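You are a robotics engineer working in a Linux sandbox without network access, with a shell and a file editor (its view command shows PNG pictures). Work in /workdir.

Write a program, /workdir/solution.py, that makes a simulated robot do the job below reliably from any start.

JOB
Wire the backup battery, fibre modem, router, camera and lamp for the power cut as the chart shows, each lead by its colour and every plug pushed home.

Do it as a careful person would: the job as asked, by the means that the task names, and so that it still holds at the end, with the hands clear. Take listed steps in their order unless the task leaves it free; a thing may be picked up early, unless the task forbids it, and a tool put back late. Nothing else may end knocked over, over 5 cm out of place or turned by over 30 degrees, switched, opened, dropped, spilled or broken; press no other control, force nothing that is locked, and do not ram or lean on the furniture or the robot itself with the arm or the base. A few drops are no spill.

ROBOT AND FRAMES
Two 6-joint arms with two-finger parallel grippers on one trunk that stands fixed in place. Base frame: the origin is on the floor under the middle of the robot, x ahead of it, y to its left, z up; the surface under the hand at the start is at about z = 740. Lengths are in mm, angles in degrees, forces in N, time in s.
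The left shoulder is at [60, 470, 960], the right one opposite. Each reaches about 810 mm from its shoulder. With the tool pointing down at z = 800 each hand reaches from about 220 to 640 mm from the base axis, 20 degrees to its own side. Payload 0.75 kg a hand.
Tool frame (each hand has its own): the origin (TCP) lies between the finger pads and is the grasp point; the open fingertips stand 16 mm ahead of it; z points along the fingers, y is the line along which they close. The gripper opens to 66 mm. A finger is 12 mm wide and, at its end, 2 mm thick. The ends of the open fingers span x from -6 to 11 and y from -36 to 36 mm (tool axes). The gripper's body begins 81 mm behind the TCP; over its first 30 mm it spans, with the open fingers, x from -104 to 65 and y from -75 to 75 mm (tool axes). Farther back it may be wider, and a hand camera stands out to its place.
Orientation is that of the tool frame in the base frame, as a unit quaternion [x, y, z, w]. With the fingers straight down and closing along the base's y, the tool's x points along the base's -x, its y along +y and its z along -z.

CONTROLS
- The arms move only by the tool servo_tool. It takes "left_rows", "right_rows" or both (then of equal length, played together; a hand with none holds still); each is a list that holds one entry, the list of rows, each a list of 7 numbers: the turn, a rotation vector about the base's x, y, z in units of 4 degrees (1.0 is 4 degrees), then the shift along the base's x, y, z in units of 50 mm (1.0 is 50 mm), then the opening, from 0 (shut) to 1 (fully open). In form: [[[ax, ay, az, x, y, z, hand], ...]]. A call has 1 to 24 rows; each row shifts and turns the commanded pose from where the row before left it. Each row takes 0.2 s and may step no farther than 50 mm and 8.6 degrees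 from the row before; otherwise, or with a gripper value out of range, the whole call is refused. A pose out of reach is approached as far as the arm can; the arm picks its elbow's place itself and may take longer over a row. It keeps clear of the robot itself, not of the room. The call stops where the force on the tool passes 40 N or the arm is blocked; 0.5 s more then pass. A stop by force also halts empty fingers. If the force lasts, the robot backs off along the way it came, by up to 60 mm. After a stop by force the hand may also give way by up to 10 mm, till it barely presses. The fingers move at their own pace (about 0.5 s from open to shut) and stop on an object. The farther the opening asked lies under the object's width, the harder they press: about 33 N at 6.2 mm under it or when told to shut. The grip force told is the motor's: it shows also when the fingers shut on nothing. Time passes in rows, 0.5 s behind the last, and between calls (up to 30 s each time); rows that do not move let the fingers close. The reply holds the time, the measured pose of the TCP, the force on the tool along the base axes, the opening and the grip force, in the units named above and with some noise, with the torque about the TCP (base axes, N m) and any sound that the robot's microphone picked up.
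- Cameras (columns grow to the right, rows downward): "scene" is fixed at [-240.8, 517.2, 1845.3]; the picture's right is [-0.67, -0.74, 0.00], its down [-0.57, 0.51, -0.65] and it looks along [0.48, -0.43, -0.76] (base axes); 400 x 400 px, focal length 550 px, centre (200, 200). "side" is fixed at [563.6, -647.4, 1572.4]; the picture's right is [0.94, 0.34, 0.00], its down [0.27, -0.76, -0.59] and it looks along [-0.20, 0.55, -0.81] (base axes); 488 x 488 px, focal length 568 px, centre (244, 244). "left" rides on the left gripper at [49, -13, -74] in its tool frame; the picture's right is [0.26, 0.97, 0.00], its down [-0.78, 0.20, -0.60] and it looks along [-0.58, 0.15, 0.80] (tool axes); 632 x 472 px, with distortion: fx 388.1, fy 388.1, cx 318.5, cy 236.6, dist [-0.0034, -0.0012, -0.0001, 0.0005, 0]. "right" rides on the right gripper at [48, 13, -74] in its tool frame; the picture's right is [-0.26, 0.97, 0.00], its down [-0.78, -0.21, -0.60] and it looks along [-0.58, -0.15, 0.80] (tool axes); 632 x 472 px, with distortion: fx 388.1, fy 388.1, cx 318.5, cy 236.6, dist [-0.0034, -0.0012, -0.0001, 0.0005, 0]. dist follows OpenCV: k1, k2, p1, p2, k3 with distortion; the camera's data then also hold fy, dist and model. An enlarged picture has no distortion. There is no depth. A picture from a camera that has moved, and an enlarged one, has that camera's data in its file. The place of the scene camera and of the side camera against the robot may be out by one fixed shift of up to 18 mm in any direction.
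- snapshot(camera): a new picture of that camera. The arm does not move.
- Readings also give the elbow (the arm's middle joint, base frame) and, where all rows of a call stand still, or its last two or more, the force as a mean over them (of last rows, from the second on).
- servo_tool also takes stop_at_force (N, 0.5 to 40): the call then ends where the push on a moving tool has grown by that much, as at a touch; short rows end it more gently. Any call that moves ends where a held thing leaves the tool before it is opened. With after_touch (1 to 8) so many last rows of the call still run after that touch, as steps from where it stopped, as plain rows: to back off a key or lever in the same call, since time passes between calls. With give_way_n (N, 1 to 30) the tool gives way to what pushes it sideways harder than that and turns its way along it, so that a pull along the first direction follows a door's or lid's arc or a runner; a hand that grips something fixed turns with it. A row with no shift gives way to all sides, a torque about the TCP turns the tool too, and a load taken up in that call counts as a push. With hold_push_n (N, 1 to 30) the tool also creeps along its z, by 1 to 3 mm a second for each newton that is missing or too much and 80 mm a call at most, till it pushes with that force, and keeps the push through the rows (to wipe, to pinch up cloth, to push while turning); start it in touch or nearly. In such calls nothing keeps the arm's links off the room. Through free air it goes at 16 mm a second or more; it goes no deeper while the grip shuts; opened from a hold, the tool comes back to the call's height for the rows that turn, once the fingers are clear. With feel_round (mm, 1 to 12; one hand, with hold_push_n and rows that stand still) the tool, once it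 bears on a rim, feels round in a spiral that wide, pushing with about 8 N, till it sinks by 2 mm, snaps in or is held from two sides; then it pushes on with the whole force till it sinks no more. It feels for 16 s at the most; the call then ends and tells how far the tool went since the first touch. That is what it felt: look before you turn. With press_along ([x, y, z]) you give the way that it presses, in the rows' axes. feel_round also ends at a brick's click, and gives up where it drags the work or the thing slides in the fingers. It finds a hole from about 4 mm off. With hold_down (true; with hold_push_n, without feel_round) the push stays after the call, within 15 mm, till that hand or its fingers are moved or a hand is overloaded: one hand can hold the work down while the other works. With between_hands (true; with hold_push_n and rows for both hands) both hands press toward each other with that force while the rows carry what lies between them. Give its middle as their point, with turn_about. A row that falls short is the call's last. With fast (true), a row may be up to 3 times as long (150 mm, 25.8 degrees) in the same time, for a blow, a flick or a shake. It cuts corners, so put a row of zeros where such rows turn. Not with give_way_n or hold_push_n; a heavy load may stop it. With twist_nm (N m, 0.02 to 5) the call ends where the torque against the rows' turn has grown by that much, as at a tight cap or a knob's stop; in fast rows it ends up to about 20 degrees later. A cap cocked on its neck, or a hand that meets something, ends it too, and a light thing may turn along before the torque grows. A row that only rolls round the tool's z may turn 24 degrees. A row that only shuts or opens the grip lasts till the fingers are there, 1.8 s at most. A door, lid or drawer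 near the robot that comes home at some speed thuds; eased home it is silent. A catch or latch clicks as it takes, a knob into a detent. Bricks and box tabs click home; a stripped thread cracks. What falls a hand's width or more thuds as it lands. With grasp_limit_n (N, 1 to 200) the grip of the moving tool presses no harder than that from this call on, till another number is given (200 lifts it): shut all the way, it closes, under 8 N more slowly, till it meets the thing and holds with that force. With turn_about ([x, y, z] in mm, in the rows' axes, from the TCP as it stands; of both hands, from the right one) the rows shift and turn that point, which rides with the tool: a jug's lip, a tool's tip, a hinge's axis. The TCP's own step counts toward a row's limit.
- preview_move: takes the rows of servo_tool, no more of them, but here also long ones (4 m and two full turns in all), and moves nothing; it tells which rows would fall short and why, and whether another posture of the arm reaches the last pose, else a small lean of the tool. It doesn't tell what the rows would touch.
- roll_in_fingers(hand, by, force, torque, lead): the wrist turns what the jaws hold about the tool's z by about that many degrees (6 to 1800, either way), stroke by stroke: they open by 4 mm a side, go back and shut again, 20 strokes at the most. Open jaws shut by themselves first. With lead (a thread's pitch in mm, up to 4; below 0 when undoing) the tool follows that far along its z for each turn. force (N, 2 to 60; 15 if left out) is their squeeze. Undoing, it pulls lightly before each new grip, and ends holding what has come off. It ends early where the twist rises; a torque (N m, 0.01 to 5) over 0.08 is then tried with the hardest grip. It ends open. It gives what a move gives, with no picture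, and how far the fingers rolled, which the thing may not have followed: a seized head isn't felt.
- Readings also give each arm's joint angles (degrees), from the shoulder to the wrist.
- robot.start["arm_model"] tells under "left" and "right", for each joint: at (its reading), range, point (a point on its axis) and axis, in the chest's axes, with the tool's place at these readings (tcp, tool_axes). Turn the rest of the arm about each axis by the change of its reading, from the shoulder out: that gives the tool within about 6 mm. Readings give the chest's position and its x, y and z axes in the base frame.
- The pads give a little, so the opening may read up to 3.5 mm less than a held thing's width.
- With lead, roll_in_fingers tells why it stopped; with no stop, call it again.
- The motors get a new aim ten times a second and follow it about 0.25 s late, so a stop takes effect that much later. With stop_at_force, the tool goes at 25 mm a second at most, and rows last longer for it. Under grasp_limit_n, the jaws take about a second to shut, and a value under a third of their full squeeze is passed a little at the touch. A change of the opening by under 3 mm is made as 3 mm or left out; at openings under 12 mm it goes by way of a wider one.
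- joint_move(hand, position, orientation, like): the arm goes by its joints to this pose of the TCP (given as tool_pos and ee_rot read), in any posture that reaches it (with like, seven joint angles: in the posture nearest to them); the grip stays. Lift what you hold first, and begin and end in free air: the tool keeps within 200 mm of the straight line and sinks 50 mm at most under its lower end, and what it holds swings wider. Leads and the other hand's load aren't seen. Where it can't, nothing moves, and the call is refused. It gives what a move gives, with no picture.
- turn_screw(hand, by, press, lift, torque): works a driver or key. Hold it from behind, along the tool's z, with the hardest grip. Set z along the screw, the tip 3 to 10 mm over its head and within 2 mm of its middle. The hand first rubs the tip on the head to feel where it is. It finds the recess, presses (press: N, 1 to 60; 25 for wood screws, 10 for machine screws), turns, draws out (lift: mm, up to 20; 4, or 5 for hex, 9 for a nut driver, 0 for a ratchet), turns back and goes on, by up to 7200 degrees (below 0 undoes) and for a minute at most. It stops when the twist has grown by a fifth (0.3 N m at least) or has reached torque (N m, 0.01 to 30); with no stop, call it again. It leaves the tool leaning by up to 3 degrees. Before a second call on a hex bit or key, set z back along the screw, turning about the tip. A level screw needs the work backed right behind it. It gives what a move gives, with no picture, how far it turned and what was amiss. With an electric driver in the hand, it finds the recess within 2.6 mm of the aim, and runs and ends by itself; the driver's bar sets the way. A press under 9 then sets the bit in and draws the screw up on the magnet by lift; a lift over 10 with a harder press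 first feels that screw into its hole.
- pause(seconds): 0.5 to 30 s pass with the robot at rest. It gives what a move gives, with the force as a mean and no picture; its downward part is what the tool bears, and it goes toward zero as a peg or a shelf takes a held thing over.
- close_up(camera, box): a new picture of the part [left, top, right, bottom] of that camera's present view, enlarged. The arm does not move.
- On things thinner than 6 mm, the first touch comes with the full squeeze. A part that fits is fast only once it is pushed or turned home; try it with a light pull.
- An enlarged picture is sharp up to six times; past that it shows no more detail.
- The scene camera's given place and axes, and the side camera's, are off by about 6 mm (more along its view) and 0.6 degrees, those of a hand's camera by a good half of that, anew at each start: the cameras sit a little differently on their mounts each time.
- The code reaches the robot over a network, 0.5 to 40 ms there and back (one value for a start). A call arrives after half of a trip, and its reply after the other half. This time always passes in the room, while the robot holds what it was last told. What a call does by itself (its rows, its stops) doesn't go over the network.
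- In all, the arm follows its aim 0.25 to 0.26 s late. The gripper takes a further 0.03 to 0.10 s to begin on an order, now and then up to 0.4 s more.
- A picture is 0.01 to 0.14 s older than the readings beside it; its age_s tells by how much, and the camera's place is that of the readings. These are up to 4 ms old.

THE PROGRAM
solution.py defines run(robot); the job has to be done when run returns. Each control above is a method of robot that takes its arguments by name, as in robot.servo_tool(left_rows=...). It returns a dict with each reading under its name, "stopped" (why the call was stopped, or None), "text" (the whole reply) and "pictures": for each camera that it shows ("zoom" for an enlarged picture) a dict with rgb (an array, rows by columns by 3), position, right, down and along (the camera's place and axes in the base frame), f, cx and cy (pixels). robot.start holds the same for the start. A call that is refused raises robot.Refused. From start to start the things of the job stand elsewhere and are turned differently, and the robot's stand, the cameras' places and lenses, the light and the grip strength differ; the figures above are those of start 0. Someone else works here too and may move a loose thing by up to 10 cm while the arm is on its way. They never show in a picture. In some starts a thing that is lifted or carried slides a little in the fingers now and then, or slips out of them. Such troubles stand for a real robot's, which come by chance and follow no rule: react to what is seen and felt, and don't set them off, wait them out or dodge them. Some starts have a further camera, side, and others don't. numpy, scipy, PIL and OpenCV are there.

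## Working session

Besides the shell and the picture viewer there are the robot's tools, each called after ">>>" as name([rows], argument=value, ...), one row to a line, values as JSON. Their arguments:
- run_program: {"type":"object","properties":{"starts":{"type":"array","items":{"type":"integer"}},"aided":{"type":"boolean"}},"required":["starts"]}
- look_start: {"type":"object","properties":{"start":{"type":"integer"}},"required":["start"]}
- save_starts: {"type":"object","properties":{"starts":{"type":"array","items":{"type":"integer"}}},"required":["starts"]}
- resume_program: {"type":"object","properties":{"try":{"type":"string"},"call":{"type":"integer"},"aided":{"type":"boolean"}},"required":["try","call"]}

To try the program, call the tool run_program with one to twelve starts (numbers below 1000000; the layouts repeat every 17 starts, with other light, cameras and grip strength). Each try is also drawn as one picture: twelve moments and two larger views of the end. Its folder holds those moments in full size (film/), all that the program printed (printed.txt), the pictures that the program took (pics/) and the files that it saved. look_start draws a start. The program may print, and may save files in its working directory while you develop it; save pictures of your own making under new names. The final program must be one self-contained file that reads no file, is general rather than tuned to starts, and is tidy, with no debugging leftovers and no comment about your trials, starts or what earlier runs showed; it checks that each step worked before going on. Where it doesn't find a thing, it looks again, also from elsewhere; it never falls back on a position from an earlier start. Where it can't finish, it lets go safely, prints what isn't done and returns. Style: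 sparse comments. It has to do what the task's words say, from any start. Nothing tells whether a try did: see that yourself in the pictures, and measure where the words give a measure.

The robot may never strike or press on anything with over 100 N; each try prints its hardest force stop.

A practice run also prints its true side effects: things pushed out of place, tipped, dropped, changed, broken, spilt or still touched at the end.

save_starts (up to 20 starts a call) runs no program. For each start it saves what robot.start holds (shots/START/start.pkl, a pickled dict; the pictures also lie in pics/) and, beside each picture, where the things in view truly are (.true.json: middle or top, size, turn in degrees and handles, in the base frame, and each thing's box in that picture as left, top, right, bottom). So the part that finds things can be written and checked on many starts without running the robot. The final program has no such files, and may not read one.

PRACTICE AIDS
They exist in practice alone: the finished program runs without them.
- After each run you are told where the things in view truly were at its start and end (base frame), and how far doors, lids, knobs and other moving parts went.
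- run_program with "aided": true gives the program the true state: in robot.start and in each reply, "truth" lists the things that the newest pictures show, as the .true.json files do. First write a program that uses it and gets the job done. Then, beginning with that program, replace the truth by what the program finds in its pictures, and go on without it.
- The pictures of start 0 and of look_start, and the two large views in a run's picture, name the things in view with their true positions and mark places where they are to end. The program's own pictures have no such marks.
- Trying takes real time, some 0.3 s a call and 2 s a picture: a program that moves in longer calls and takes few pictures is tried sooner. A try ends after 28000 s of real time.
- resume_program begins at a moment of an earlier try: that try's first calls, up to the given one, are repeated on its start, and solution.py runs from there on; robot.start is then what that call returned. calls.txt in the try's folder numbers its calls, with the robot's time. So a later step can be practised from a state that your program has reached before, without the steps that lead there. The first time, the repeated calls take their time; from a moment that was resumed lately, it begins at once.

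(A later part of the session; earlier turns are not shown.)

View /workdir/v/a.png

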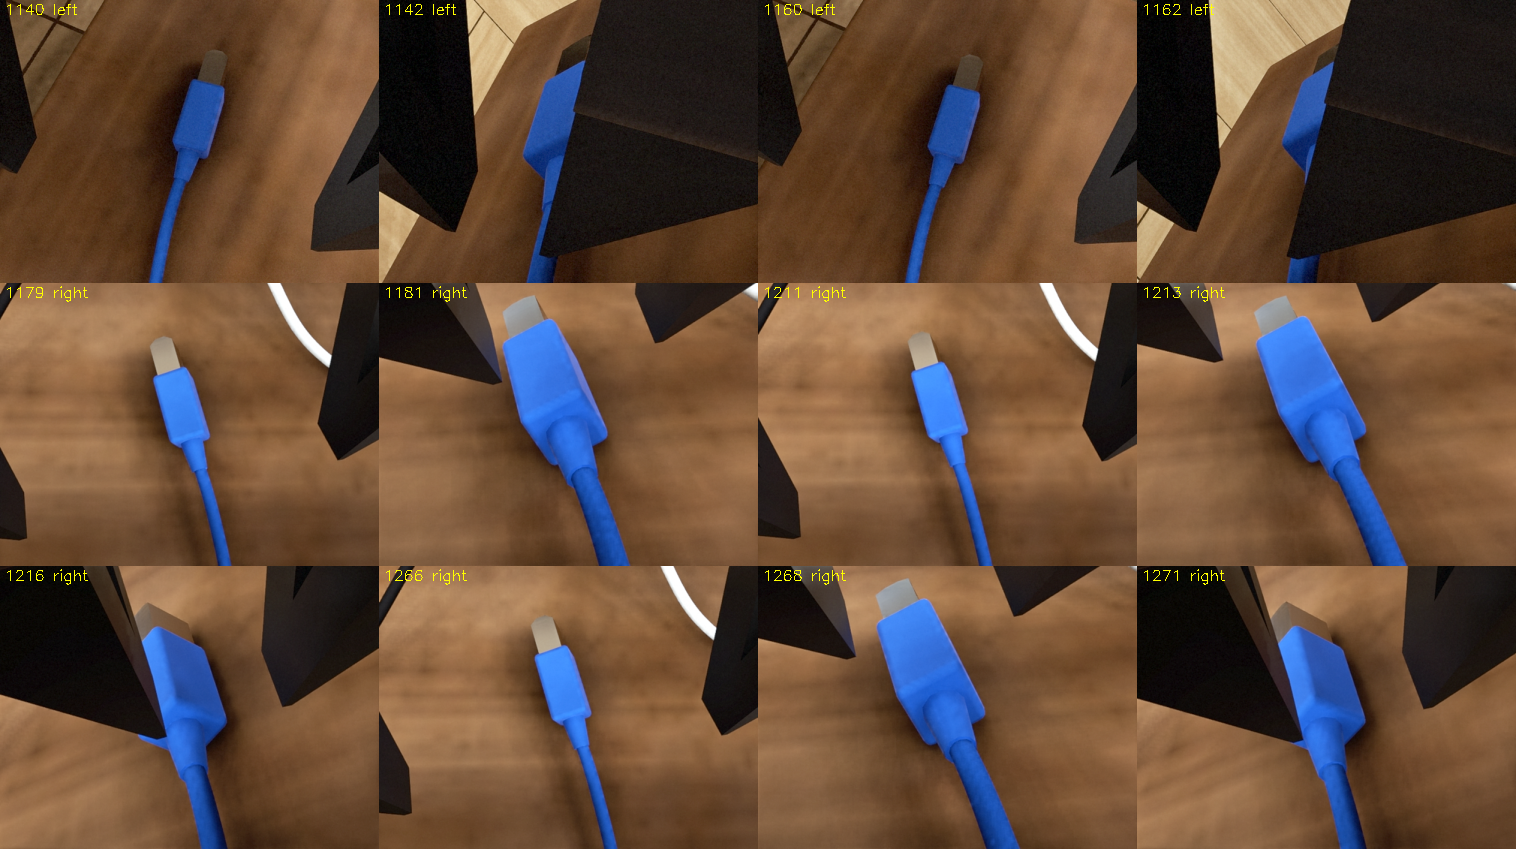

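```bash
cd /workdir && wc -l src/*.py && cat build.py && cat ed.py && cat src/a_base.py src/b_arm.py
```

```text
  131 src/a_base.py
  294 src/b_arm.py
  147 src/c_board.py
   58 src/d_space.py
  243 src/e_table.py
  385 src/f_plan.py
  514 src/g_job.py
 1772 total
#!/usr/bin/env python3
# build.py final | dev [extra files]
import sys,glob,re
mode=sys.argv[1]
text=''.join(open(f).read() for f in sorted(glob.glob('/workdir/src/*.py')))
if mode=='final':
    text=''.join(l for l in text.splitlines(True) if not l.rstrip().endswith('#D'))
else:
    text+='\n\n'+open('/workdir/dbg.py').read()
    for f in sys.argv[2:]: text+='\n\n'+open(f).read()
open('/workdir/lib.py' if mode=='lib' else '/workdir/solution.py','w').write(text)
def sub(f,a,b):
    t=open(f).read(); assert t.count(a)==1,(f,a,t.count(a)); open(f,'w').write(t.replace(a,b))
def cut(f,a,b,new):
    t=open(f).read(); i=t.index(a); j=t.index(b,i) if b else len(t); open(f,'w').write(t[:i]+new+t[j:])
A,B,C,D,E,F,G=[f'/workdir/src/{n}.py' for n in 'a_base b_arm c_board d_space e_table f_plan g_job'.split()]
"""Wires the backup battery, fibre modem, router, camera and lamp as the chart shows.

Lengths are in mm. Board frame: the origin is on the table under the middle of the
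devices' front faces, x leads into the sockets, y runs left along the board, z is up.
"""
import itertools
from collections import Counter, namedtuple

import cv2
import numpy as np
from scipy.optimize import least_squares, minimize
from scipy.spatial.transform import Rotation

UP = np.array([0., 0., 1.])
NOMINAL_TABLE = 740.
SOCKET_HEIGHT = 40.

# y of the middle, width, depth, height, and the grey of the case and of its lettering
Device = namedtuple('Device', 'y width depth height shade ink')
DEVICES = {
    'FIBRE': Device(318, 100, 80, 68, .95, 0),
    'ROUTER': Device(158, 155, 100, 68, .12, 1),
    'BACKUP': Device(-42, 195, 105, 91, .55, 1),
    'CAMERA': Device(-217, 94, 75, 68, .95, 0),
    'LAMP': Device(-335, 70, 70, 68, .75, 0),
}
Socket = namedtuple('Socket', 'device label y kind colour')
SOCKETS = [
    Socket('FIBRE', 'LAN', 23, 'network', 'yellow'),
    Socket('FIBRE', '9V', -23, 'barrel', 'red'),
    Socket('ROUTER', 'WAN', 46, 'network', 'yellow'),
    Socket('ROUTER', '12V', 0, 'barrel', 'black'),
    Socket('ROUTER', 'LAN', -46, 'network', 'blue'),
    Socket('BACKUP', '9V', 69, 'barrel', 'red'),
    Socket('BACKUP', '12V', 23, 'barrel', 'black'),
    Socket('BACKUP', 'USB A', -23, 'usb-a', 'white'),
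    Socket('BACKUP', 'USB B', -69, 'usb-a', 'green'),
    Socket('CAMERA', 'LAN', 23, 'network', 'blue'),
    Socket('CAMERA', '5V', -23, 'usb-c', 'white'),
    Socket('LAMP', '5V', 0, 'usb-c', 'green'),
]
# body and metal tip as length, width, height; the socket's mouth as width, height
Kind = namedtuple('Kind', 'body tip mouth round')
KINDS = {
    'network': Kind((23, 14, 12), (14, 11.7, 8), (12.7, 9), False),
    'barrel': Kind((24, 12, 12), (10, 5.5, 5.5), (6.5, 6.5), True),
    'usb-a': Kind((23, 17, 10), (10, 12, 4.5), (13, 5.5), False),
    'usb-c': Kind((21, 13, 9), (7, 8.3, 2.6), (9.3, 3.6), False),
}
LEAD_LENGTHS = {'yellow': 390, 'red': 522, 'black': 429, 'blue': 558, 'white': 426, 'green': 475}


def place_of(socket):
    return DEVICES[socket.device].y + socket.y


def mate_of(socket):
    return next(other for other in SOCKETS if other.colour == socket.colour and other != socket)


class Trouble(Exception):
    """A step did not work."""


def turn(vector):
    return Rotation.from_rotvec(vector).as_matrix()


def turn_between(start, end):
    return Rotation.from_matrix(end @ start.T).as_rotvec()


def turn_about(axis, angle):
    x, y, z = axis
    cross = np.array([[0, -z, y], [z, 0, -x], [-y, x, 0]])
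    return np.eye(3) + np.sin(angle) * cross + (1 - np.cos(angle)) * cross @ cross


def angle_about(axis, a, b):
    return np.arctan2(np.linalg.det([axis, a, b]), a @ b - (axis @ a) * (axis @ b))


def heading(yaw, pitch=0., roll=0.):
    """Axes whose x points toward yaw, raised by pitch, and rolled about the level line (degrees)."""
    yaw, pitch, roll = np.radians([yaw, pitch, roll])
    return turn_about(UP, yaw) @ turn_about((1, 0, 0), roll) @ turn_about((0, 1, 0), -pitch)


def hand_axes(yaw, pitch, roll=0.):
    """Fingers down, then raised toward yaw by pitch; the camera looks toward yaw."""
    return heading(yaw, pitch, roll) * [-1, 1, -1]


def folded(roll):
    """A roll within 90 degrees either way; a plug looks the same after half a turn."""
    return (roll + 90) % 180 - 90


def unit(vector):
    return np.asarray(vector) / np.linalg.norm(vector)


class Pose:
    def __init__(self, p, R):
        self.p, self.R = np.asarray(p, float), R

    def __matmul__(self, other):
        return Pose(self(other.p), self.R @ other.R)

    def __call__(self, points):
        return np.asarray(points) @ self.R.T + self.p

    def local(self, points):
        return (np.asarray(points) - self.p) @ self.R

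    def inverse(self):
        return Pose(-self.p @ self.R, self.R.T)

    def shifted(self, step):
        return Pose(self.p + step, self.R)

    def varied(self, change):
        """Shifted along and turned about its own axes (mm, degrees)."""
        return self @ Pose(change[:3], turn(np.radians(change[3:])))

    def toward(self, other, share):
        return Pose(self.p + share * (other.p - self.p), turn(share * turn_between(self.R, other.R)) @ self.R)

    @property
    def yaw(self):
        return np.degrees(np.arctan2(self.R[1, 0], self.R[0, 0]))


JOINTS = [0, 1, 3, 4, 5, 6]
FRICTION = np.radians([.25, .55, .4, .15, .08, .3])
STIFFNESS = np.array([64., 280, 260, 45, 120, 10])
USUAL_SAG, SAG_SPREAD = np.radians([[0, .6, -.9, 0, 0, 0], [1, 1.8, 3.5, 2.7, 2.5, 3.3]])
FULL_OPENING = 66.
MOST_LAG = 68.
# how large the errors tend to be: joint offsets, joint flex under weight, the camera's shift and turn, the shoulder's shift
ARM_ERRORS = np.r_[[3.] * 6, [.001, .3, .3, .5, .5, .001], [6.] * 3, [.4] * 3, [1.5] * 3]


class Arm:
    """One arm, commanded in joint space so that offsets, sag and friction can be made up for."""

    def __init__(self, robot, side):
        self.robot, self.side = robot, side
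        self.sign = 1 if side == 'left' else -1
        start = robot.start
        model, chest = start['arm_model'][side], np.array(start['chest position'])
        self.zero = np.radians(model['at'])[JOINTS]
        self.limits = np.radians(model['range'])[JOINTS]
        self.points = np.array(model['point'])[JOINTS] + chest
        self.axes = np.array([unit(model['axis'][j]) for j in JOINTS])
        self.tool_zero = Pose(model['tcp'] + chest, Rotation.from_matrix(np.array(model['tool_axes']).T).as_matrix())
        self.heard_snap = self.heard_pop = self.stopped = False
        self.read(start)
        picture = start['pictures'][side]
        axes = Rotation.from_matrix(np.transpose([picture[name] for name in ('right', 'down', 'along')])).as_matrix()
        self.rated_mount = self.chain(self.q)[0].inverse() @ Pose(picture['position'], axes)
        self.lens, self.picture_size = lens_of(picture), np.array(picture['rgb'].shape[1::-1])
        self.set_errors(np.zeros(len(ARM_ERRORS)))
        self.command, self.sag, self.opening = self.q.copy(), np.zeros(6), min(self.width, FULL_OPENING)
        self.load = np.zeros((0, 3))

    def set_errors(self, errors):
        self.errors, self.offset, self.flex = errors, np.radians(errors[:6]), np.radians(errors[6:12]) / 300
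        self.mount, self.shoulder_shift = self.rated_mount.varied(errors[12:18]), errors[18:]

    def chain(self, q):
        """The tool's pose and Jacobian."""
        R, t, axes, points = np.eye(3), np.zeros(3), [], []
        for axis, point, angle in zip(self.axes, self.points, q - self.zero):
            axes.append(R @ axis)
            points.append(R @ point + t)
            R = R @ turn_about(axis, angle)
            t = points[-1] - R @ point
        tool = Pose(t, R) @ self.tool_zero
        return tool, np.vstack([np.cross(axes, tool.p - points).T, np.transpose(axes)])

    def solve(self, pose):
        """Joint readings that put the tool at a pose, with the wrist bent down if it can be; None if out of reach."""
        a, (shoulder, elbow, wrist) = self.axes, self.points[[1, 2, 4]]
        reach = pose(self.tool_zero.local(wrist)) - shoulder - self.shoulder_shift
        upper, fore, fingers = shoulder - elbow, wrist - elbow, self.tool_zero.R[:, 2]
        cosine = (upper @ upper + fore @ fore - reach @ reach) / (2 * np.linalg.norm(upper) * np.linalg.norm(fore))
        if abs(cosine) > .995:
            return None
        bend, along = angle_about(a[2], upper, fore), a[3] * np.sign(a[3] @ fore)
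        t0 = angle_about(a[0], wrist - shoulder, reach)
        t2 = np.sign(bend) * np.arccos(cosine) - bend
        t1 = angle_about(a[1], turn_about(a[2], t2) @ fore - upper, turn_about(a[0], -t0) @ reach)
        rest = (turn_about(a[0], t0) @ turn_about(a[1], t1) @ turn_about(a[2], t2)).T @ pose.R @ self.tool_zero.R.T
        tilt = angle_about(a[4], along, fingers)
        for way in (np.sign(tilt), -np.sign(tilt)):
            t4 = way * np.arccos(np.clip(along @ rest @ fingers, -1, 1)) - tilt
            t3 = angle_about(a[3], turn_about(a[4], t4) @ fingers, rest @ fingers)
            t5 = angle_about(a[5], a[4], (turn_about(a[3], t3) @ turn_about(a[4], t4)).T @ rest @ a[4])
            q = (self.zero + [t0, t1, t2, t3, t4, t5] - self.offset + np.pi) % (2 * np.pi) - np.pi
            if abs(q[3]) < np.radians(140):
                return q

    def slack(self, pose):
        """How many degrees a pose keeps from the joints' limits and from a straight elbow or wrist."""
        q = self.solve(pose)
        if q is None:
            return -90.
        room = np.degrees(np.minimum(q - self.limits[:, 0], self.limits[:, 1] - q))
        _, _, elbow, twist, wrist, _ = np.degrees(q)
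        if wrist < 0:
            return min(room.min() - 2, 166 - elbow, -5 - wrist, wrist + 35, 40 - abs(twist), 3)
        return min(room.min() - 2, 158 - elbow, elbow - 20, wrist - 6, 140 - abs(twist))

    def long_way_round(self, start, end):
        """Whether the wrist's limit makes it turn against the short way between two poses."""
        ends = self.solve(start), self.solve(end)
        if any(q is None for q in ends):
            return True
        halfway = self.chain(sum(ends) / 2)[0]
        return np.linalg.norm(turn_between(halfway.R, start.toward(end, .5).R)) > np.pi / 2

    def read(self, reply):
        q = np.radians(reply[self.side + '_joint angles'])[JOINTS]
        tool, jacobian = self.chain(q)
        told = Rotation.from_quat(reply[self.side + '_ee_rot']).as_matrix()
        weight = np.repeat([1 / .08, 1 / .0007], 3)
        miss = np.r_[reply[self.side + '_tool_pos'] - tool.p, turn_between(tool.R, told)] * weight
        self.q = q + np.linalg.lstsq(np.vstack([jacobian * weight[:, None], np.eye(6) / .001]), np.r_[miss, np.zeros(6)])[0]
        sounds = reply.get('text', '').partition('heard:')[2]
        self.force, self.width = np.array(reply[self.side + '_wrist_force']), reply[self.side + '_gripper_width']
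        self.heard_snap |= 'snap' in sounds
        self.heard_pop |= 'pop' in sounds

    def tool(self, q=None, levers=None):
        """Where the tool truly is at these joint readings."""
        q = self.q if q is None else q
        levers = self.chain(q)[1][2] if levers is None else levers
        return self.chain(q + self.offset + self.flex * levers)[0].shifted(self.shoulder_shift)

    def joints_for(self, pose):
        q = self.solve(pose)
        if q is None:
            raise Trouble('a pose is out of reach')
        tool, jacobian = self.tool(q), self.chain(q + self.offset)[1]
        return q + np.linalg.lstsq(jacobian, np.r_[pose.p - tool.p, turn_between(tool.R, pose.R)], rcond=1e-5)[0]

    def between(self, start, end, step):
        """Joint angles after start up to end, in steps that fit a row."""
        a, b = self.chain(start)[0], self.chain(end)[0]
        count = int(1 + max(np.linalg.norm(b.p - a.p) / step, np.degrees(np.abs(end - start).sum()) / 16,
                            np.degrees(np.linalg.norm(turn_between(a.R, b.R))) / 6.5))
        return [start + (end - start) * k / count for k in range(1, count + 1)]

    def route(self, poses, step=35., q=None):
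        """A joint path along straight lines through the poses; awkward stretches are bridged by the joints."""
        path = [self.q if q is None else q]
        start = self.tool(path[0])
        for pose in poses:
            count = int(1 + max(np.linalg.norm(pose.p - start.p) / step, np.linalg.norm(turn_between(start.R, pose.R)) / .11))
            stops = [start.toward(pose, k / count) for k in range(1, count)]
            stops, last = [self.joints_for(stop) for stop in stops if self.slack(stop) > 0], self.joints_for(pose)
            for stop in [stop for stop in stops if np.sign(path[-1][4]) == np.sign(stop[4]) == np.sign(last[4])] + [last]:
                path += self.between(path[-1], stop, step * 1.2)
            start = pose
        return path

    def send(self, commands):
        """Plays joint commands as rows; raises Trouble if the arm was held up."""
        commands = [q for a, b in zip([self.command] + commands, commands) for q in self.between(a, b, 45)]
        for first in range(0, len(commands), 24):
            batch = commands[first:first + 24]
            poses = [self.chain(q)[0] for q in [self.command] + batch]
            rows = np.array([[*np.degrees(turn_between(a.R, b.R)) / 4, *(b.p - a.p) / 50, self.opening / FULL_OPENING]
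                             for a, b in zip(poses, poses[1:])])
            reply = self.robot.servo_tool(**{self.side + '_rows': [rows.round(9).tolist()]})
            self.read(reply)
            self.command = batch[-1]
            note(self, reply)  #D
            if reply['stopped'] or 'out of reach' in reply['text']:
                self.sag = USUAL_SAG + np.clip(self.sag - USUAL_SAG, -SAG_SPREAD / 3, SAG_SPREAD / 3)
                self.command, self.stopped = self.q + self.sag, True
                raise Trouble(f'the {self.side} arm was held up: {reply["stopped"] or "out of reach"}')

    def handy(self, pose):
        """Whether a pose is in reach without the wrist swinging round."""
        q = self.solve(pose)
        return q is not None and np.abs(q - self.q).max() < np.radians(100)

    def move(self, *poses, step=35.):
        if not all(map(self.handy, poses)):
            raise Trouble(f'the {self.side} wrist would have to swing round')
        self.follow(self.route(poses, step))

    def follow(self, path):
        """Leads each joint by its friction the way it turns, and learns how far it sags."""
        lead, commands = self.command - self.q - self.sag, []
        for before, q in zip(path, path[1:]):
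            way = np.sign(q - before) * (np.abs(q - before) > FRICTION * .05)
            lead = np.where(way, way * FRICTION, lead)
            commands.append(q + self.sag + lead)
        if len(commands) == 1:
            commands.insert(0, (self.command + commands[0]) / 2)
        self.send(commands + commands[-1:])
        moved = (self.q - path[0]) * np.sign(lead) > np.radians([.05, .05, .05, .15, .15, .2])
        self.sag = np.where(moved | (np.abs(self.q - path[0]) > .02), self.command - self.q - lead, self.sag)

    def resync(self):
        """A stop leaves the command only roughly known; in free air a move by the joints sets it exactly."""
        if self.stopped:
            q = self.q  #D
            self.command = self.q + USUAL_SAG
            pose, like = self.chain(self.command)[0], np.insert(np.degrees(self.command), 2, 0)
            self.read(self.robot.joint_move(hand=self.side, position=pose.p.tolist(), like=like.tolist(),
                                            orientation=Rotation.from_matrix(pose.R).as_quat().tolist()))
            print('   resync', np.degrees(self.sag), np.degrees(self.command - self.q), np.degrees(self.q - q))  #D
            self.sag, self.stopped = self.command - self.q, False

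    def nudge(self, step):
        """Shifts the command without turning it; the arm follows turns only in coarse steps."""
        goal, q = self.chain(self.command)[0].shifted(step), self.command
        for _ in range(4):
            tool, jacobian = self.chain(q)
            q = q + np.linalg.solve(jacobian, np.r_[goal.p - tool.p, turn_between(tool.R, goal.R)])
        self.send([q, q])

    def glide(self, point, target, direction, distances):
        """Steers a point on the tool along a line, stopping at these distances from a target. Returns the error across."""
        for distance in distances:
            error = target - self.tool()(point)
            ahead = error @ direction
            advance = np.clip(ahead - distance, .3, 2.2 + .6 * max(distance, 0))
            self.nudge(direction * advance + .7 * (error - ahead * direction))
        return np.linalg.norm(np.cross(target - self.tool()(point), direction))

    def bend(self, point, direction, force):
        """How far to command the joints beyond their place to press along a direction through a point on the tool.
        What the soft first joint cannot give is made up by a slight side load."""
        tool, jacobian = self.chain(self.q + self.offset)
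        levers = jacobian[:3].T + np.cross(jacobian[3:].T, tool.R @ point)
        straight, sideways = (levers @ way / 1000 / STIFFNESS for way in (direction * force, np.cross(UP, direction)))
        most = MOST_LAG / max(np.linalg.norm(levers[0]), 610)
        return straight - sideways * (straight[0] - np.clip(straight[0], -most, most)) / sideways[0]

    def grip(self, opening):
        self.opening = min(opening, FULL_OPENING)
        self.send([self.command] * 3)

    def look(self):
        return View(self, self.robot.snapshot(camera=self.side)['pictures'][self.side])

    def zoom(self, points):
        """An enlarged picture that holds the points."""
        size = self.picture_size
        pixels = project(self.lens, (self.tool() @ self.mount).local(points))
        share = np.clip((np.ptp(pixels, axis=0) / size).max(), 1 / 6, 1)
        corner = np.clip((pixels.min(0) + pixels.max(0) - share * size) / 2, 0, (1 - share) * size)
        box = np.r_[corner, corner + share * size].round(1).tolist()
        return View(self, self.robot.close_up(camera=self.side, box=box)['pictures']['zoom'])

    def aim(self, target, distance, axes, row=0.):
        """The tool pose from which the camera sees the target; row is its angle above the picture's middle."""
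        ray = self.mount.R @ unit([0, np.tan(np.radians(row)), 1])
        return Pose(target - axes @ (self.mount.p + ray * distance), axes)


FINGER_OUTLINE = np.array([(-1.3, 0, 15.6), (8.4, 0, 15.6), (-1.3, 1.4, 15.6), (8.4, 1.4, 15.6),
                           (-27, 6.5, -58), (-27, 20, -58), (23, 2.5, -58), (23, 34.5, -58), (0, 30, -72)])
Lens = namedtuple('Lens', 'focal centre dist')


def lens_of(picture):
    return Lens(np.array([picture['f'], picture.get('fy', picture['f'])]),
                np.array([picture['cx'], picture['cy']]) - .5, np.array(picture.get('dist', np.zeros(5))))


def project(lens, points):
    k1, k2, p1, p2, k3 = lens.dist
    depth = np.maximum(points[..., 2], 1)
    x, y = points[..., 0] / depth, points[..., 1] / depth
    r2 = np.minimum(x * x + y * y, 3)
    gain = 1 + r2 * (k1 + r2 * (k2 + r2 * k3))
    bent = np.stack([x * gain + 2 * p1 * x * y + p2 * (r2 + 2 * x * x), y * gain + 2 * p2 * x * y + p1 * (r2 + 2 * y * y)], -1)
    return bent * lens.focal + lens.centre


def like_wood(rgb):
    red, green, blue = np.moveaxis(rgb + 8., -1, 0)
    return (red > 1.3 * green) & (red < 2.3 * green) & (green > 1.25 * blue)


class View:
    """A hand camera's picture with the joint readings that it was taken at."""

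    def __init__(self, arm, picture):
        self.arm, self.q, self.rgb = arm, arm.q.copy(), np.ascontiguousarray(picture['rgb'])
        self.lens, self.width, self.levers = lens_of(picture), arm.width, arm.chain(self.q)[1][2]
        self.grey = cv2.cvtColor(self.rgb, cv2.COLOR_RGB2GRAY).astype(np.float32)
        self.wood = np.median(np.r_[self.rgb[like_wood(self.rgb), 0], 80.])
        self.call = getattr(arm.robot, 'calls', 0)  #D
        self.update()

    def update(self):
        self.tool = self.arm.tool(self.q, self.levers)
        self.camera = self.tool @ self.arm.mount

    def pixels(self, points):
        return project(self.lens, self.camera.local(points))

    def sample(self, image, points, outside=0):
        where = self.pixels(points).astype(np.float32)
        return cv2.remap(image, where, None, cv2.INTER_LINEAR, borderValue=outside)

    def scale(self, point, direction):
        """Pixels per mm along a direction."""
        return np.linalg.norm(self.pixels(point + direction) - self.pixels(point))

    def finger_mask(self, margin, sides=(1, -1)):
        """The pixels that the fingers cover, with a margin in mm; side 1 is the finger next to the camera."""
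        mask = np.zeros(self.grey.shape, np.uint8)
        for side in sides:
            finger = (FINGER_OUTLINE[:, None] + corners((-margin, margin) * 3) + [0, self.width / 2, 0]).reshape(-1, 3)
            pixels = project(self.lens._replace(dist=np.zeros(5)), self.arm.mount.local(finger * [1, -side * self.arm.sign, 1]))
            cv2.fillConvexPoly(mask, cv2.convexHull(pixels.round().astype(np.int32)), 1)
        return mask
```

```bash
cd /workdir && sed -n 1,420p src/g_job.py
```

```text
SEARCH_PLACES = [(270, 150, 15), (270, 80, 15), (270, 220, 15), (330, 120, 15), (250, 20, 12), (230, 150, 5), (270, -40, 12)]
SURVEY_SHIFTS = [(0, 0), (45, 65), (-60, -45), (20, -30), (-30, 30)]
# outward and upward from the middle of a socket; a plug that meets the rim slides the other way
AIM_SHIFTS = [(.2, .35), (.2, .9), (0, -.3), (.8, .4), (-.5, .4), (.2, 1.4)]
STEADY_FORCES, BRIEF_FORCES = (3, 5, 7, 9, 12, 14, 16, 18, 20), (24, 27, 30, 33, 36, 40, 44)
ROCKING = [(1, 0), (1, 1), (0, 1), (-1, 0), (-1, -1), (0, -1)]
# how far ahead of its far plug and how high a lead is held while it is laid down, as shares of its length, and the pitch
LAYING_ARC = [(.06, .97, 70), (.35, .86, 55), (.62, .66, 40), (.82, .4, 22)]
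HOME_GAP = 2.2
LOOP_HEIGHT = 95
MOST_STEPS = 70


class Job:
    def __init__(self, robot):
        self.robot = robot
        self.arms = [Arm(robot, side) for side in ('left', 'right')]
        self.board, self.active = Board(self.arms), self.arms[1]
        self.planner, self.plan, self.unchecked = Planner(self.board), None, []
        self.engaged, self.touched, self.fruitless = False, False, 0

    def travel(self, arm, goal, margin=12., step=35.):
        """Moves through free air, by a detour up and away from the board if the straight way is not clear.
        An empty hand crosses the table above the loops of the plugged leads."""
        def room(tool):
            return clearance(self.board, tool, max(arm.opening, arm.width), arm.load)

        self.use(arm)
        start = arm.tool()
        margin, lowest = min(margin, room(start) - 2, room(goal) - 2), min(start.p[2], goal.p[2]) - 12
        crossing = np.linalg.norm((goal.p - start.p)[:2]) > 70 and not len(arm.load)
        for back, up in ((0, 0), (40, 10), (0, 50), (80, 30), (50, 90), (-40, 50), (110, 70), (0, 140), (90, 160)):
            detour = []
            for pose in start, goal:
                rise = max(up, LOOP_HEIGHT - self.board.pose.local(pose(FINGERTIP))[2]) if crossing else up
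                via = pose.shifted(self.board.pose.R @ [-back, 0, rise])
                detour += [via] if rise > 5 and arm.slack(via) > 0 else []
            path = arm.route(detour + [goal], step)
            if all(tool.p[2] > lowest and room(tool) > margin for tool in map(arm.tool, path)):
                return arm.follow(path)
        raise Trouble(f'no clear way for the {arm.side} arm')

    def park(self, arm):
        arm.opening, rest = FULL_OPENING, Pose([300, 350 * arm.sign, NOMINAL_TABLE + 240], hand_axes(0, 0))
        if self.board.pose is None:
            arm.move(rest)
        else:
            self.travel(arm, rest)

    def use(self, arm):
        if self.active is not arm:
            self.park(self.active)
            self.active = arm

    def find_board(self, arm):
        self.use(arm)
        for x, y, pitch in SEARCH_PLACES:
            arm.move(Pose([x, y * arm.sign, NOMINAL_TABLE + 165], hand_axes(-10 * arm.sign, pitch)))
            view = arm.look()
            if self.board.find(view):
                return view
        raise Trouble(f'the {arm.side} camera does not find the devices')

    def calibration_poses(self, arm, count):
        """Safe poses that look at the sockets, with joint angles as different as can be."""
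        random, poses = np.random.default_rng(0), []
        for y, distance, yaw, pitch, roll in random.uniform((-60, 140, -55, -10, -35), (300, 260, 55, 40, 35), (900, 5)):
            axes = self.board.pose.R @ hand_axes(yaw, pitch, roll)
            pose = arm.aim(self.board.pose([0, y * arm.sign, SOCKET_HEIGHT]), distance, axes, 6)
            sight = self.board.pose.R.T @ pose.R @ arm.mount.R[:, 2]
            if (sight[0] > .6 and sight[2] < -.25 and pose.p[1] * arm.sign > -60 and pose.p[0] > 230 and arm.slack(pose) > 8
                    and pose(hand_points(FULL_OPENING))[:, 2].min() > NOMINAL_TABLE + 50
                    and clearance(self.board, pose, FULL_OPENING) > 35):
                poses.append(pose)
        angles = np.array([arm.solve(pose) for pose in poses]) * [1.5, 2, 1.5, .7, 1.5, .7]
        chosen = [np.linalg.norm(angles - angles.mean(0), axis=1).argmin()]
        while len(chosen) < count:
            chosen.append(np.linalg.norm(angles[:, None] - angles[chosen], axis=2).min(1).argmax())
        order = [chosen.pop(0)]
        while chosen:
            order.append(chosen.pop(np.linalg.norm(angles[chosen] - angles[order[-1]], axis=1).argmin()))
        return [poses[k] for k in order]

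    def calibrate(self, arm):
        views = [self.find_board(arm)]
        for pose in self.calibration_poses(arm, 14):
            self.travel(arm, pose, 25)
            views.append(arm.look())
            self.board.observe(views[-1], 16)
            self.board.adjust()
        for view in views:
            view.update()
            self.board.observe(view, 4)
        self.board.adjust()
        print('rms', np.sqrt(np.mean(self.board.fit.fun[:-52] ** 2)) * .5, len(self.board.sightings), self.board.state)  #D

    def viewpoint(self, target, distance, arms, yaw=0., pitch=-20.):
        """The arm and pose nearest to a wish from which the camera looks down on a target."""
        options = [(abs(turned) / 10 + abs(raised) / 5 + abs(rolled) / 4 + farther * 30 + 2 * (arm is not self.active), arm,
                    arm.aim(target, distance * (1 + farther), hand_axes(yaw + turned, pitch + raised, rolled)))
                   for turned in (0, -15, 15, -30, 30, -50, 50, -90, 90) for raised in (0, 10, 20, 32)
                   for rolled in (0, -15, 15) for farther in (0, .25) for arm in arms]
        best = np.inf, None, None
        for cost, arm, pose in sorted(options, key=lambda option: option[0]):
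            if cost >= best[0]:
                break
            slack = arm.slack(pose)
            if (slack > 2 and cost + max(0, 12 - slack) < best[0] and clearance(self.board, pose, FULL_OPENING) > 12
                    and pose(hand_points(FULL_OPENING))[:, 2].min() > self.board.pose.p[2] + 55):
                best = cost + max(0, 12 - slack), arm, pose
        return best[1:] if best[1] else None

    def look_from(self, station, points=None):
        """Takes a picture from a viewpoint, enlarged to the points if there are any."""
        if station is None:
            raise Trouble('a place cannot be looked at')
        arm, pose = station
        self.use(arm)
        arm.opening = FULL_OPENING
        self.travel(arm, pose, step=42)
        arm.resync()
        return arm.look() if points is None else arm.zoom(points)

    def survey(self, shift):
        """Maps the table in front of the board."""
        def order(station):
            arm, pose = station
            return (0, abs(pose.p[1])) if arm is self.active else (1, -abs(pose.p[1]))

        targets = [self.board.pose([shift[0] - 125, y + shift[1], 0]) for y in range(-410, 401, 135)]
        stations = sorted(filter(None, (self.viewpoint(target, 270, self.arms) for target in targets)), key=order)
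        grid = self.board.pose(zone_grid(0))
        whole, nearest = np.full(grid.shape[:2], UNSEEN, np.int8), np.full(grid.shape[:2], np.inf)
        for station in stations:
            view = self.look_from(station)
            labels, distance = label_table(view, self.board), np.linalg.norm(grid - view.camera.p, axis=-1)
            better = (labels != UNSEEN) & (distance < nearest)
            whole[better], nearest[better] = labels[better], distance[better]
        self.planner.labels = whole
        show_map(self)  #D

    def inspect(self, plan):
        """Looks at a plug from close above, if need be from several sides. Returns the picture and the plug."""
        def merit(fit):
            return fit.score - .08 * (fit.kind != plan.plug.kind) - .08 * (abs(fit.roll) > ASKEW)

        arm, expected = plan.arm, plan.plug
        best, plug = None, expected._replace(score=.33)
        free = [socket for socket in (plan.socket, mate_of(plan.socket)) if socket not in self.board.filled]
        kinds = dict.fromkeys(socket.kind for socket in free)
        for turned, arms in ((0, [arm]), (70, [arm]), (-70, [arm]), (0, self.arms)):
            station = self.viewpoint(expected.pose([-12, 0, 0]), 160, arms, expected.pose.yaw + plan.hold.flip + turned)
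            if station and plug.score < .55:
                view = self.look_from(station, expected.pose(corners((-58, 32, -35, 35, 0, 0))))
                found = find_plugs(label_table(view, self.board, 2.5), plug.colour, self.board)
                guesses = [near for near in found if np.linalg.norm(near.pose.p - expected.pose.p) < 30][:1] + [expected]
                for kind, guess in itertools.product(kinds, guesses):
                    if plug.score < .8 or (abs(plug.roll) > ASKEW and kind != plug.kind):
                        fitted = fit_lying(view, resting(guess, kind=kind), LYING_SPREAD, (6, *FIT_REACHES))
                        if merit(fitted) > merit(plug) + .03:
                            best, plug = view, fitted
        if best is None:
            raise Trouble(f'the {plug.colour} plug is no longer where it was')
        labels = label_table(best, self.board)
        self.planner.labels = np.where(labels == UNSEEN, self.planner.labels, labels)
        return best, plug

    def revise(self, plug):
        plan = self.planner.revised(self.plan, plug)
        if plan is None:
            raise Trouble(f'there is no room to take the {plug.colour} plug')
        self.plan = plan
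        print('PLAN', self.robot.calls, self.plan.socket, round(self.plan.cost), self.plan.arm.side, tuple(self.plan.hold), self.plan.spot and self.board.pose.local(self.plan.spot.p), *([self.board.pose.local(self.plan.foot.p), 'LAY'] if self.plan.foot else []))  #D
        if abs(plug.roll) > ASKEW: print('   ROLL', round(plug.roll), plan.release and round(plan.release.roll))  #D

    def hover(self, plan, above):
        """Brings the open fingers over a plug and measures it from there as well."""
        arm, plug = plan.arm, plan.plug
        arm.opening = opening_for(plug.kind, plan.hold)
        self.travel(arm, backed_off(grasp_pose(plug, plan.hold), 30))
        close = arm.zoom(plug.pose(corners((-KINDS[plug.kind].body[0] - 14, 12, -13, 13, -10, 10))))
        seen = fit_lying(close, plug, HOVER_SPREAD, FIT_REACHES)
        if seen.score < .25:
            raise Trouble(f'the {plug.colour} plug is not where it was')
        if abs(folded(seen.roll - plug.roll)) > ASKEW:
            plug = resting(plug, roll=seen.roll)
        views, doubt = ([above, close], 1) if above.arm is arm else ([close], [1, 1, .35, 1, 1, 1])
        plug = fit_rolled(views, plug, HOVER_SPREAD * doubt, FIT_REACHES)
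        return plug if plug.score > .25 else seen

    def close_on(self, plan):
        """Goes down round a plug and shuts. Returns the plug's pose in the tool's frame."""
        arm, plug, tool = plan.arm, plan.plug, grasp_pose(plan.plug, plan.hold)
        self.engaged = self.touched = True
        arm.move(backed_off(tool, 21))
        arm.glide(FINGERTIP, tool(FINGERTIP), tool.R[:, 2], (15, 10, 6, 3.5, 1.5, 0))
        for _ in range(2):
            if tool.local(arm.tool()(FINGERTIP))[2] < FINGERTIP[2] - 1.5:
                arm.glide(FINGERTIP, tool(FINGERTIP), tool.R[:, 2], [0])
        print('   at grasp', tool.local(arm.tool()(FINGERTIP)) - FINGERTIP, np.degrees(turn_between(tool.R, arm.tool().R)))  #D
        arm.grip(0)
        width = held_width(plug.kind, plan.hold)
        print('   grip', arm.width, width)  #D
        if not (width - 2.9 if on_body(plan.hold) else 1.2) < arm.width < width + 1.5:
            raise Trouble(f'the fingers did not shut on the sides of the {plug.colour} plug')
        lying = arm.tool().inverse() @ plug.pose
        forward, across = unit(lying.R[:, 0] * [1, 0, 1]), np.array([0, np.sign(lying.R[1, 1]), 0])
        in_hand = Pose(lying.p * [1, 0, 1], np.transpose([forward, across, np.cross(forward, across)]))
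        arm.load = in_hand(corners((0, KINDS[plug.kind].tip[0], -6, 6, -4, 4)))
        return in_hand

    def pick(self, plan):
        arm, plug, hold = plan.arm, plan.plug, plan.hold
        in_hand = self.close_on(plan)
        print('   plug at', self.board.pose.local(plug.pose.p), 'in hand', in_hand.p)  #D
        if plan.spot is None and arm.width > held_width(plug.kind, hold):
            self.planner.strikes[plug.colour] = MOST_STRIKES
            raise Trouble(f'the {plug.colour} plug lies askew')
        drawn = arm.tool().shifted(UP * 2 - heading(plug.pose.yaw)[:, 0] * (hold.back + 20))
        if self.planner.covered(plug, hold) and arm.slack(drawn) > 0 and clearance(self.board, drawn, arm.width) > 2:
            print('   DRAWN')  #D
            arm.move(drawn, step=10)
        raised = backed_off(arm.tool(), 30)
        arm.move(raised, raised.shifted(UP * 30), step=15)
        return in_hand

    def dangle(self, arm, in_hand, point, yaw, pitch, step):
        """Moves as near as can be to a wish for where a held plug's cable starts to hang and how the plug points."""
        changes = itertools.product((0, 30, -30), range(0, 330, 20),
                                    (0, -15, 15, -30, 30, -50, 50, -80, 80), (0, -15, 15, -30, 30, 45))
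        for dx, dy, turned, raised in sorted(changes, key=lambda change: np.abs(change) @ (1 / np.array([8, 12, 3, 10]))):
            cable = self.board.pose @ Pose(np.add(point, [dx, dy * arm.sign, 0]), heading(yaw + turned, pitch + raised))
            tool = cable @ Pose([50, 0, 0], np.eye(3)) @ in_hand.inverse()
            if arm.slack(tool) > 7 and clearance(self.board, tool, arm.width) > 20:
                print('   dangle', np.round(point), round(yaw), pitch, (dx, dy, turned, raised))  #D
                return self.travel(arm, tool, step=step)
        raise Trouble(f'the {arm.side} arm cannot lift the lead clear')

    def lay_out(self, plan, in_hand):
        """Draws a lead up and out from under all others, and lays it on top of them without a twist."""
        arm, length = plan.arm, LEAD_LENGTHS[plan.plug.colour] - 45
        start, foot, spot = (self.board.pose.inverse() @ pose for pose in (plan.plug.pose, plan.foot, plan.spot))
        below, inward = np.array([np.clip(start.p[0] - 30, -190, -140), start.p[1], 0]), -90 * arm.sign
        for height, share, pitch in ((170, .15, 20), (length - 90, .4, 45), (length + 50, .6, 60)):
            yaw = np.clip(start.yaw, -90, 90) * (1 - share) + inward * share
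            self.dangle(arm, in_hand, below + UP * height, yaw, pitch, 20)
        self.dangle(arm, in_hand, foot.p + UP * (length + 45), inward, 70, 15)
        self.robot.pause(seconds=4)
        way = spot.p - foot.p
        for ahead, height, pitch in LAYING_ARC:
            point = foot.p + unit(way) * min(ahead * length, np.linalg.norm(way) + 20) + UP * height * length
            self.dangle(arm, in_hand, point, inward, pitch, 14)

    def carry(self, plan, in_hand):
        """Carries a plug toward its socket, over the other leads as far as its cable allows."""
        arm, mate = plan.arm, mate_of(plan.socket)
        start, gate = arm.tool(), gate_pose(arm, self.board.mouth(plan.socket), in_hand)
        for share in (.1, .5, .9):
            tool = start.toward(gate, share)
            tail = tool(in_hand([-35, 0, 0])) - self.board.mouth(mate)([-35, 0, 0])
            room = np.sqrt(max((LEAD_LENGTHS[plan.plug.colour] - 105) ** 2 - tail[:2] @ tail[:2], 0))
            tool = tool.shifted(UP * max((min(room, 130) if mate in self.board.filled else 60) - tail[2], 0))
            if arm.slack(tool) > 3 and clearance(self.board, tool, arm.width, arm.load) > 15:
                self.travel(arm, tool, step=25)

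    def let_go(self, arm):
        arm.grip(max(arm.opening, arm.width + 14))
        arm.load, self.engaged, tool = np.zeros((0, 3)), False, arm.tool()
        for away in (backed_off(tool, 38), backed_off(tool, 25), tool.shifted(UP * 30)):
            if arm.handy(away) and arm.slack(away) > 0:
                return arm.move(away, step=14)

    def lay_down(self, plan):
        arm, tool = plan.arm, grasp_pose(plan.plug._replace(pose=plan.spot, roll=0), plan.release)
        self.travel(arm, backed_off(tool, 30).shifted(UP * 30), step=25)
        arm.move(backed_off(tool, 21), step=15)
        arm.glide(FINGERTIP, tool(FINGERTIP), tool.R[:, 2], (13, 7, 3, .5))
        self.let_go(arm)

    def free_hand(self):
        """After a failed step, lays down what is carried and takes the fingers clear."""
        arm = self.active
        depth, _, height = self.board.pose.local(arm.tool()(FINGERTIP))
        if self.plan and len(arm.load) and arm.width > 1.2 and depth < -35 and height > 12:
            plans = (self.planner.put_at([self.plan], spot) for _, spot in self.planner.spots(self.plan.plug, self.plan.socket))
            for plan in itertools.islice(filter(None, plans), 1):
                try:
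                    self.lay_down(plan)
                except Trouble as trouble:
                    print(trouble)
        if self.engaged:
            self.let_go(arm)

    def line_up(self, plan, in_hand):
        """Brings a held plug before its socket and measures both. Returns the socket's pose and the plug's in the hand."""
        arm, mouth = plan.arm, self.board.mouth(plan.socket)
        self.travel(arm, gate_pose(arm, mouth, in_hand), step=25)
        held = plan.plug._replace(pose=arm.tool() @ in_hand, roll=0)
        view = arm.zoom(np.vstack([held.pose(corners((-36, 10, -12, 12, -9, 9))), mouth(corners((0, 0, -14, 14, -10, 12)))]))
        held = fit_held(view, held)
        print('   held', round(held.score, 2), in_hand.local(view.tool.local(held.pose.p)), np.degrees(turn_between(np.eye(3), in_hand.R.T @ view.tool.R.T @ held.pose.R)))  #D
        in_hand = view.tool.inverse() @ held.pose
        if held.score < .45 or arm.width < 5 or clearance(self.board, mouth @ in_hand.inverse(), arm.width) < -1:
            raise Trouble(f'the {held.colour} plug has slipped')
        place = match_socket(view, plan.socket, mouth, 3)
        print('   socket', None if place is None else mouth.local(place), arm.width)  #D
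        return mouth if place is None else Pose(place, mouth.R), in_hand

    def approach(self, plan, mouth, in_hand):
        """Steers a held plug's tip into the socket's mouth. Returns by how much the command has to lead the joints."""
        arm, length, axis = plan.arm, KINDS[plan.socket.kind].tip[0], mouth.R[:, 0]
        tip, home = in_hand([length, 0, 0]), mouth @ in_hand.inverse()
        for _ in range(3):
            arm.move(home.shifted(-axis * (length + 45)), step=20)
            arm.move(home.shifted(-axis * (length + 22)), step=10)
            error = arm.glide(tip, mouth.p, axis, (15, 10, 7, 4.8, 3.2, 1.7))
            print('   settled', error, mouth.local(arm.tool()(tip)), np.degrees(turn_between(home.R, arm.tool().R)))  #D
            if error < .9:
                break
        lead = .3 * (arm.command - arm.q) + .7 * arm.sag
        arm.glide(tip, mouth.p, axis, (0, -1.5, -3))
        return lead

    def press(self, plan, mouth, in_hand, lead, force, rock=False):
        """Presses a held plug along its socket's axis, or pulls if the force is negative. Returns how deep its tip is.
        A high force is given only briefly, and slanted against the plug's tipping in the fingers."""
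        def command(newtons, tilt=(0, 0)):
            plug = mouth.varied(np.r_[mouth.local(arm.tool()(in_hand.p))[0] + np.sign(force), 0, 0, 0, tilt])
            slant = np.clip(-.2 - .2 * mouth.local(arm.tool()(tip))[2], -.4, .1) if newtons > 15 and not rock else 0
            return arm.joints_for(plug @ in_hand.inverse()) + lead + arm.bend(tip, mouth.R[:, 0] + UP * slant, newtons)

        arm, tip = plan.arm, in_hand([KINDS[plan.socket.kind].tip[0], 0, 0])
        try:
            if force in BRIEF_FORCES:
                arm.send([command(force), command(force), command(12)])
            else:
                arm.send([(arm.command + command(force)) / 2] + [command(force, tilt) for tilt in ROCKING * rock + [(0, 0)] * 2])
        except Trouble:
            if force < 0:
                raise
        print('   push', force, mouth.local(arm.tool()(tip)), np.degrees(turn_between(mouth.R, (arm.tool() @ in_hand).R)), arm.force, arm.width)  #D
        return mouth.local(arm.tool()(tip))[0]

    def push_home(self, plan, mouth, in_hand, lead):
        """Pushes harder and harder till the plug is heard to snap in, then eases off. Tells whether it did.
        Rocking keeps a plug from binding, but makes a round one creep in the fingers."""
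        arm, kind, share = plan.arm, KINDS[plan.socket.kind], 0
        arm.heard_snap = False
        for force in STEADY_FORCES + BRIEF_FORCES:
            rock = force in STEADY_FORCES[3:] and bool(share < .3 or not kind.round)
            share = self.press(plan, mouth, in_hand, lead, force, rock) / kind.tip[0]
            stuck = force >= 12 and share < .17 or force >= 20 and share < .35
            if arm.heard_snap or stuck or share > 1.3:
                break
        self.press(plan, mouth, in_hand, lead, 0)
        return arm.heard_snap

    def pull_out(self, plan, mouth, in_hand):
        """Pulls harder and harder till the held plug is clear of its socket."""
        for force in range(4, 46, 3):
            if self.press(plan, mouth, in_hand, plan.arm.sag, -force) < -2:
                plan.arm.heard_pop = False
                return plan.arm.move((mouth @ in_hand.inverse()).shifted(mouth.R[:, 0] * -55), step=15)
        raise Trouble(f'the {plan.plug.colour} plug does not come out')

    def plug_in(self, plan, in_hand):
        """Lines a plug up and pushes it home; after each miss it is measured anew and aimed a little differently."""
        for outward, upward in AIM_SHIFTS:
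            mouth, in_hand = self.line_up(plan, in_hand)
            mouth = mouth.shifted(mouth.R @ [0, outward * plan.arm.sign, upward])
            checkpoint(self, plan=plan, mouth=mouth, in_hand=in_hand)  #D
            self.unchecked += [plan.socket] * (plan.socket not in self.unchecked)
            if self.push_home(plan, mouth, in_hand, self.approach(plan, mouth, in_hand)):
                self.board.filled.add(plan.socket)
                return self.let_go(plan.arm)
            self.pull_out(plan, mouth, in_hand)
        raise Trouble(f'the {plan.plug.colour} plug does not go in')

    def grip_in_socket(self, plan):
        self.use(plan.arm)
        self.board.filled.discard(plan.socket)
        self.unchecked.append(plan.socket)
        plan.arm.opening = opening_for(plan.plug.kind, plan.hold)
        self.travel(plan.arm, backed_off(grasp_pose(plan.plug, plan.hold), 35))
        return self.close_on(plan)

    def reseat(self, plug, socket):
        """Takes hold of a plug that is only part way in and pushes it on, or else plugs it in anew."""
        self.plan = plan = cheapest(self.planner.regrips(plug, socket))
        if plan is None:
            raise Trouble(f'there is no room to take the {plug.colour} plug')
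        mouth, in_hand = self.board.mouth(socket), self.grip_in_socket(plan)
        if self.push_home(plan, mouth, in_hand, plan.arm.sag):
            self.board.filled.add(socket)
            return self.let_go(plan.arm)
        self.pull_out(plan, mouth, in_hand)
        self.plug_in(plan, in_hand)

    def plug_at(self, socket):
        """The plug in a socket as seen from above, or None if there is none."""
        mouth, shares = self.board.mouth(socket), []
        guesses = [Plug(0, socket.colour, socket.kind, mouth.varied(np.r_[-out, -yaw / 9, 0, 0, 0, yaw]))
                   for out, yaw in ((0, 0), (6, 0), (0, 12), (0, -12))]
        top = strip(mouth.shifted(UP * KINDS[socket.kind].body[2] / 3), (-20, -11), (.5, 3))
        for yaw, pitch in ((0, -10), (30, 0), (-30, 0)):
            station = self.viewpoint(mouth([-12, 0, 0]), 150, self.arms, yaw, pitch)
            view = self.look_from(station, mouth(corners((-42, 12, -16, 16, -10, 10))))
            plug = guesses[0]
            for guess in guesses:
                if plug.score < .7:
                    plug = max(plug, fit_plug([view], guess, SEATED_SPREAD, (5, 3, 1.5, .8)), key=lambda fit: fit.score)
            if plug.score > .35:
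                return plug
            shares.append((colourfulness(view.sample(view.rgb, top), socket.colour, view.wood) > 0).mean())
            print('   share', shares[-1])  #D
        return guesses[0] if socket in self.board.filled and np.median(shares) > .7 else None

    def check(self, socket):
```

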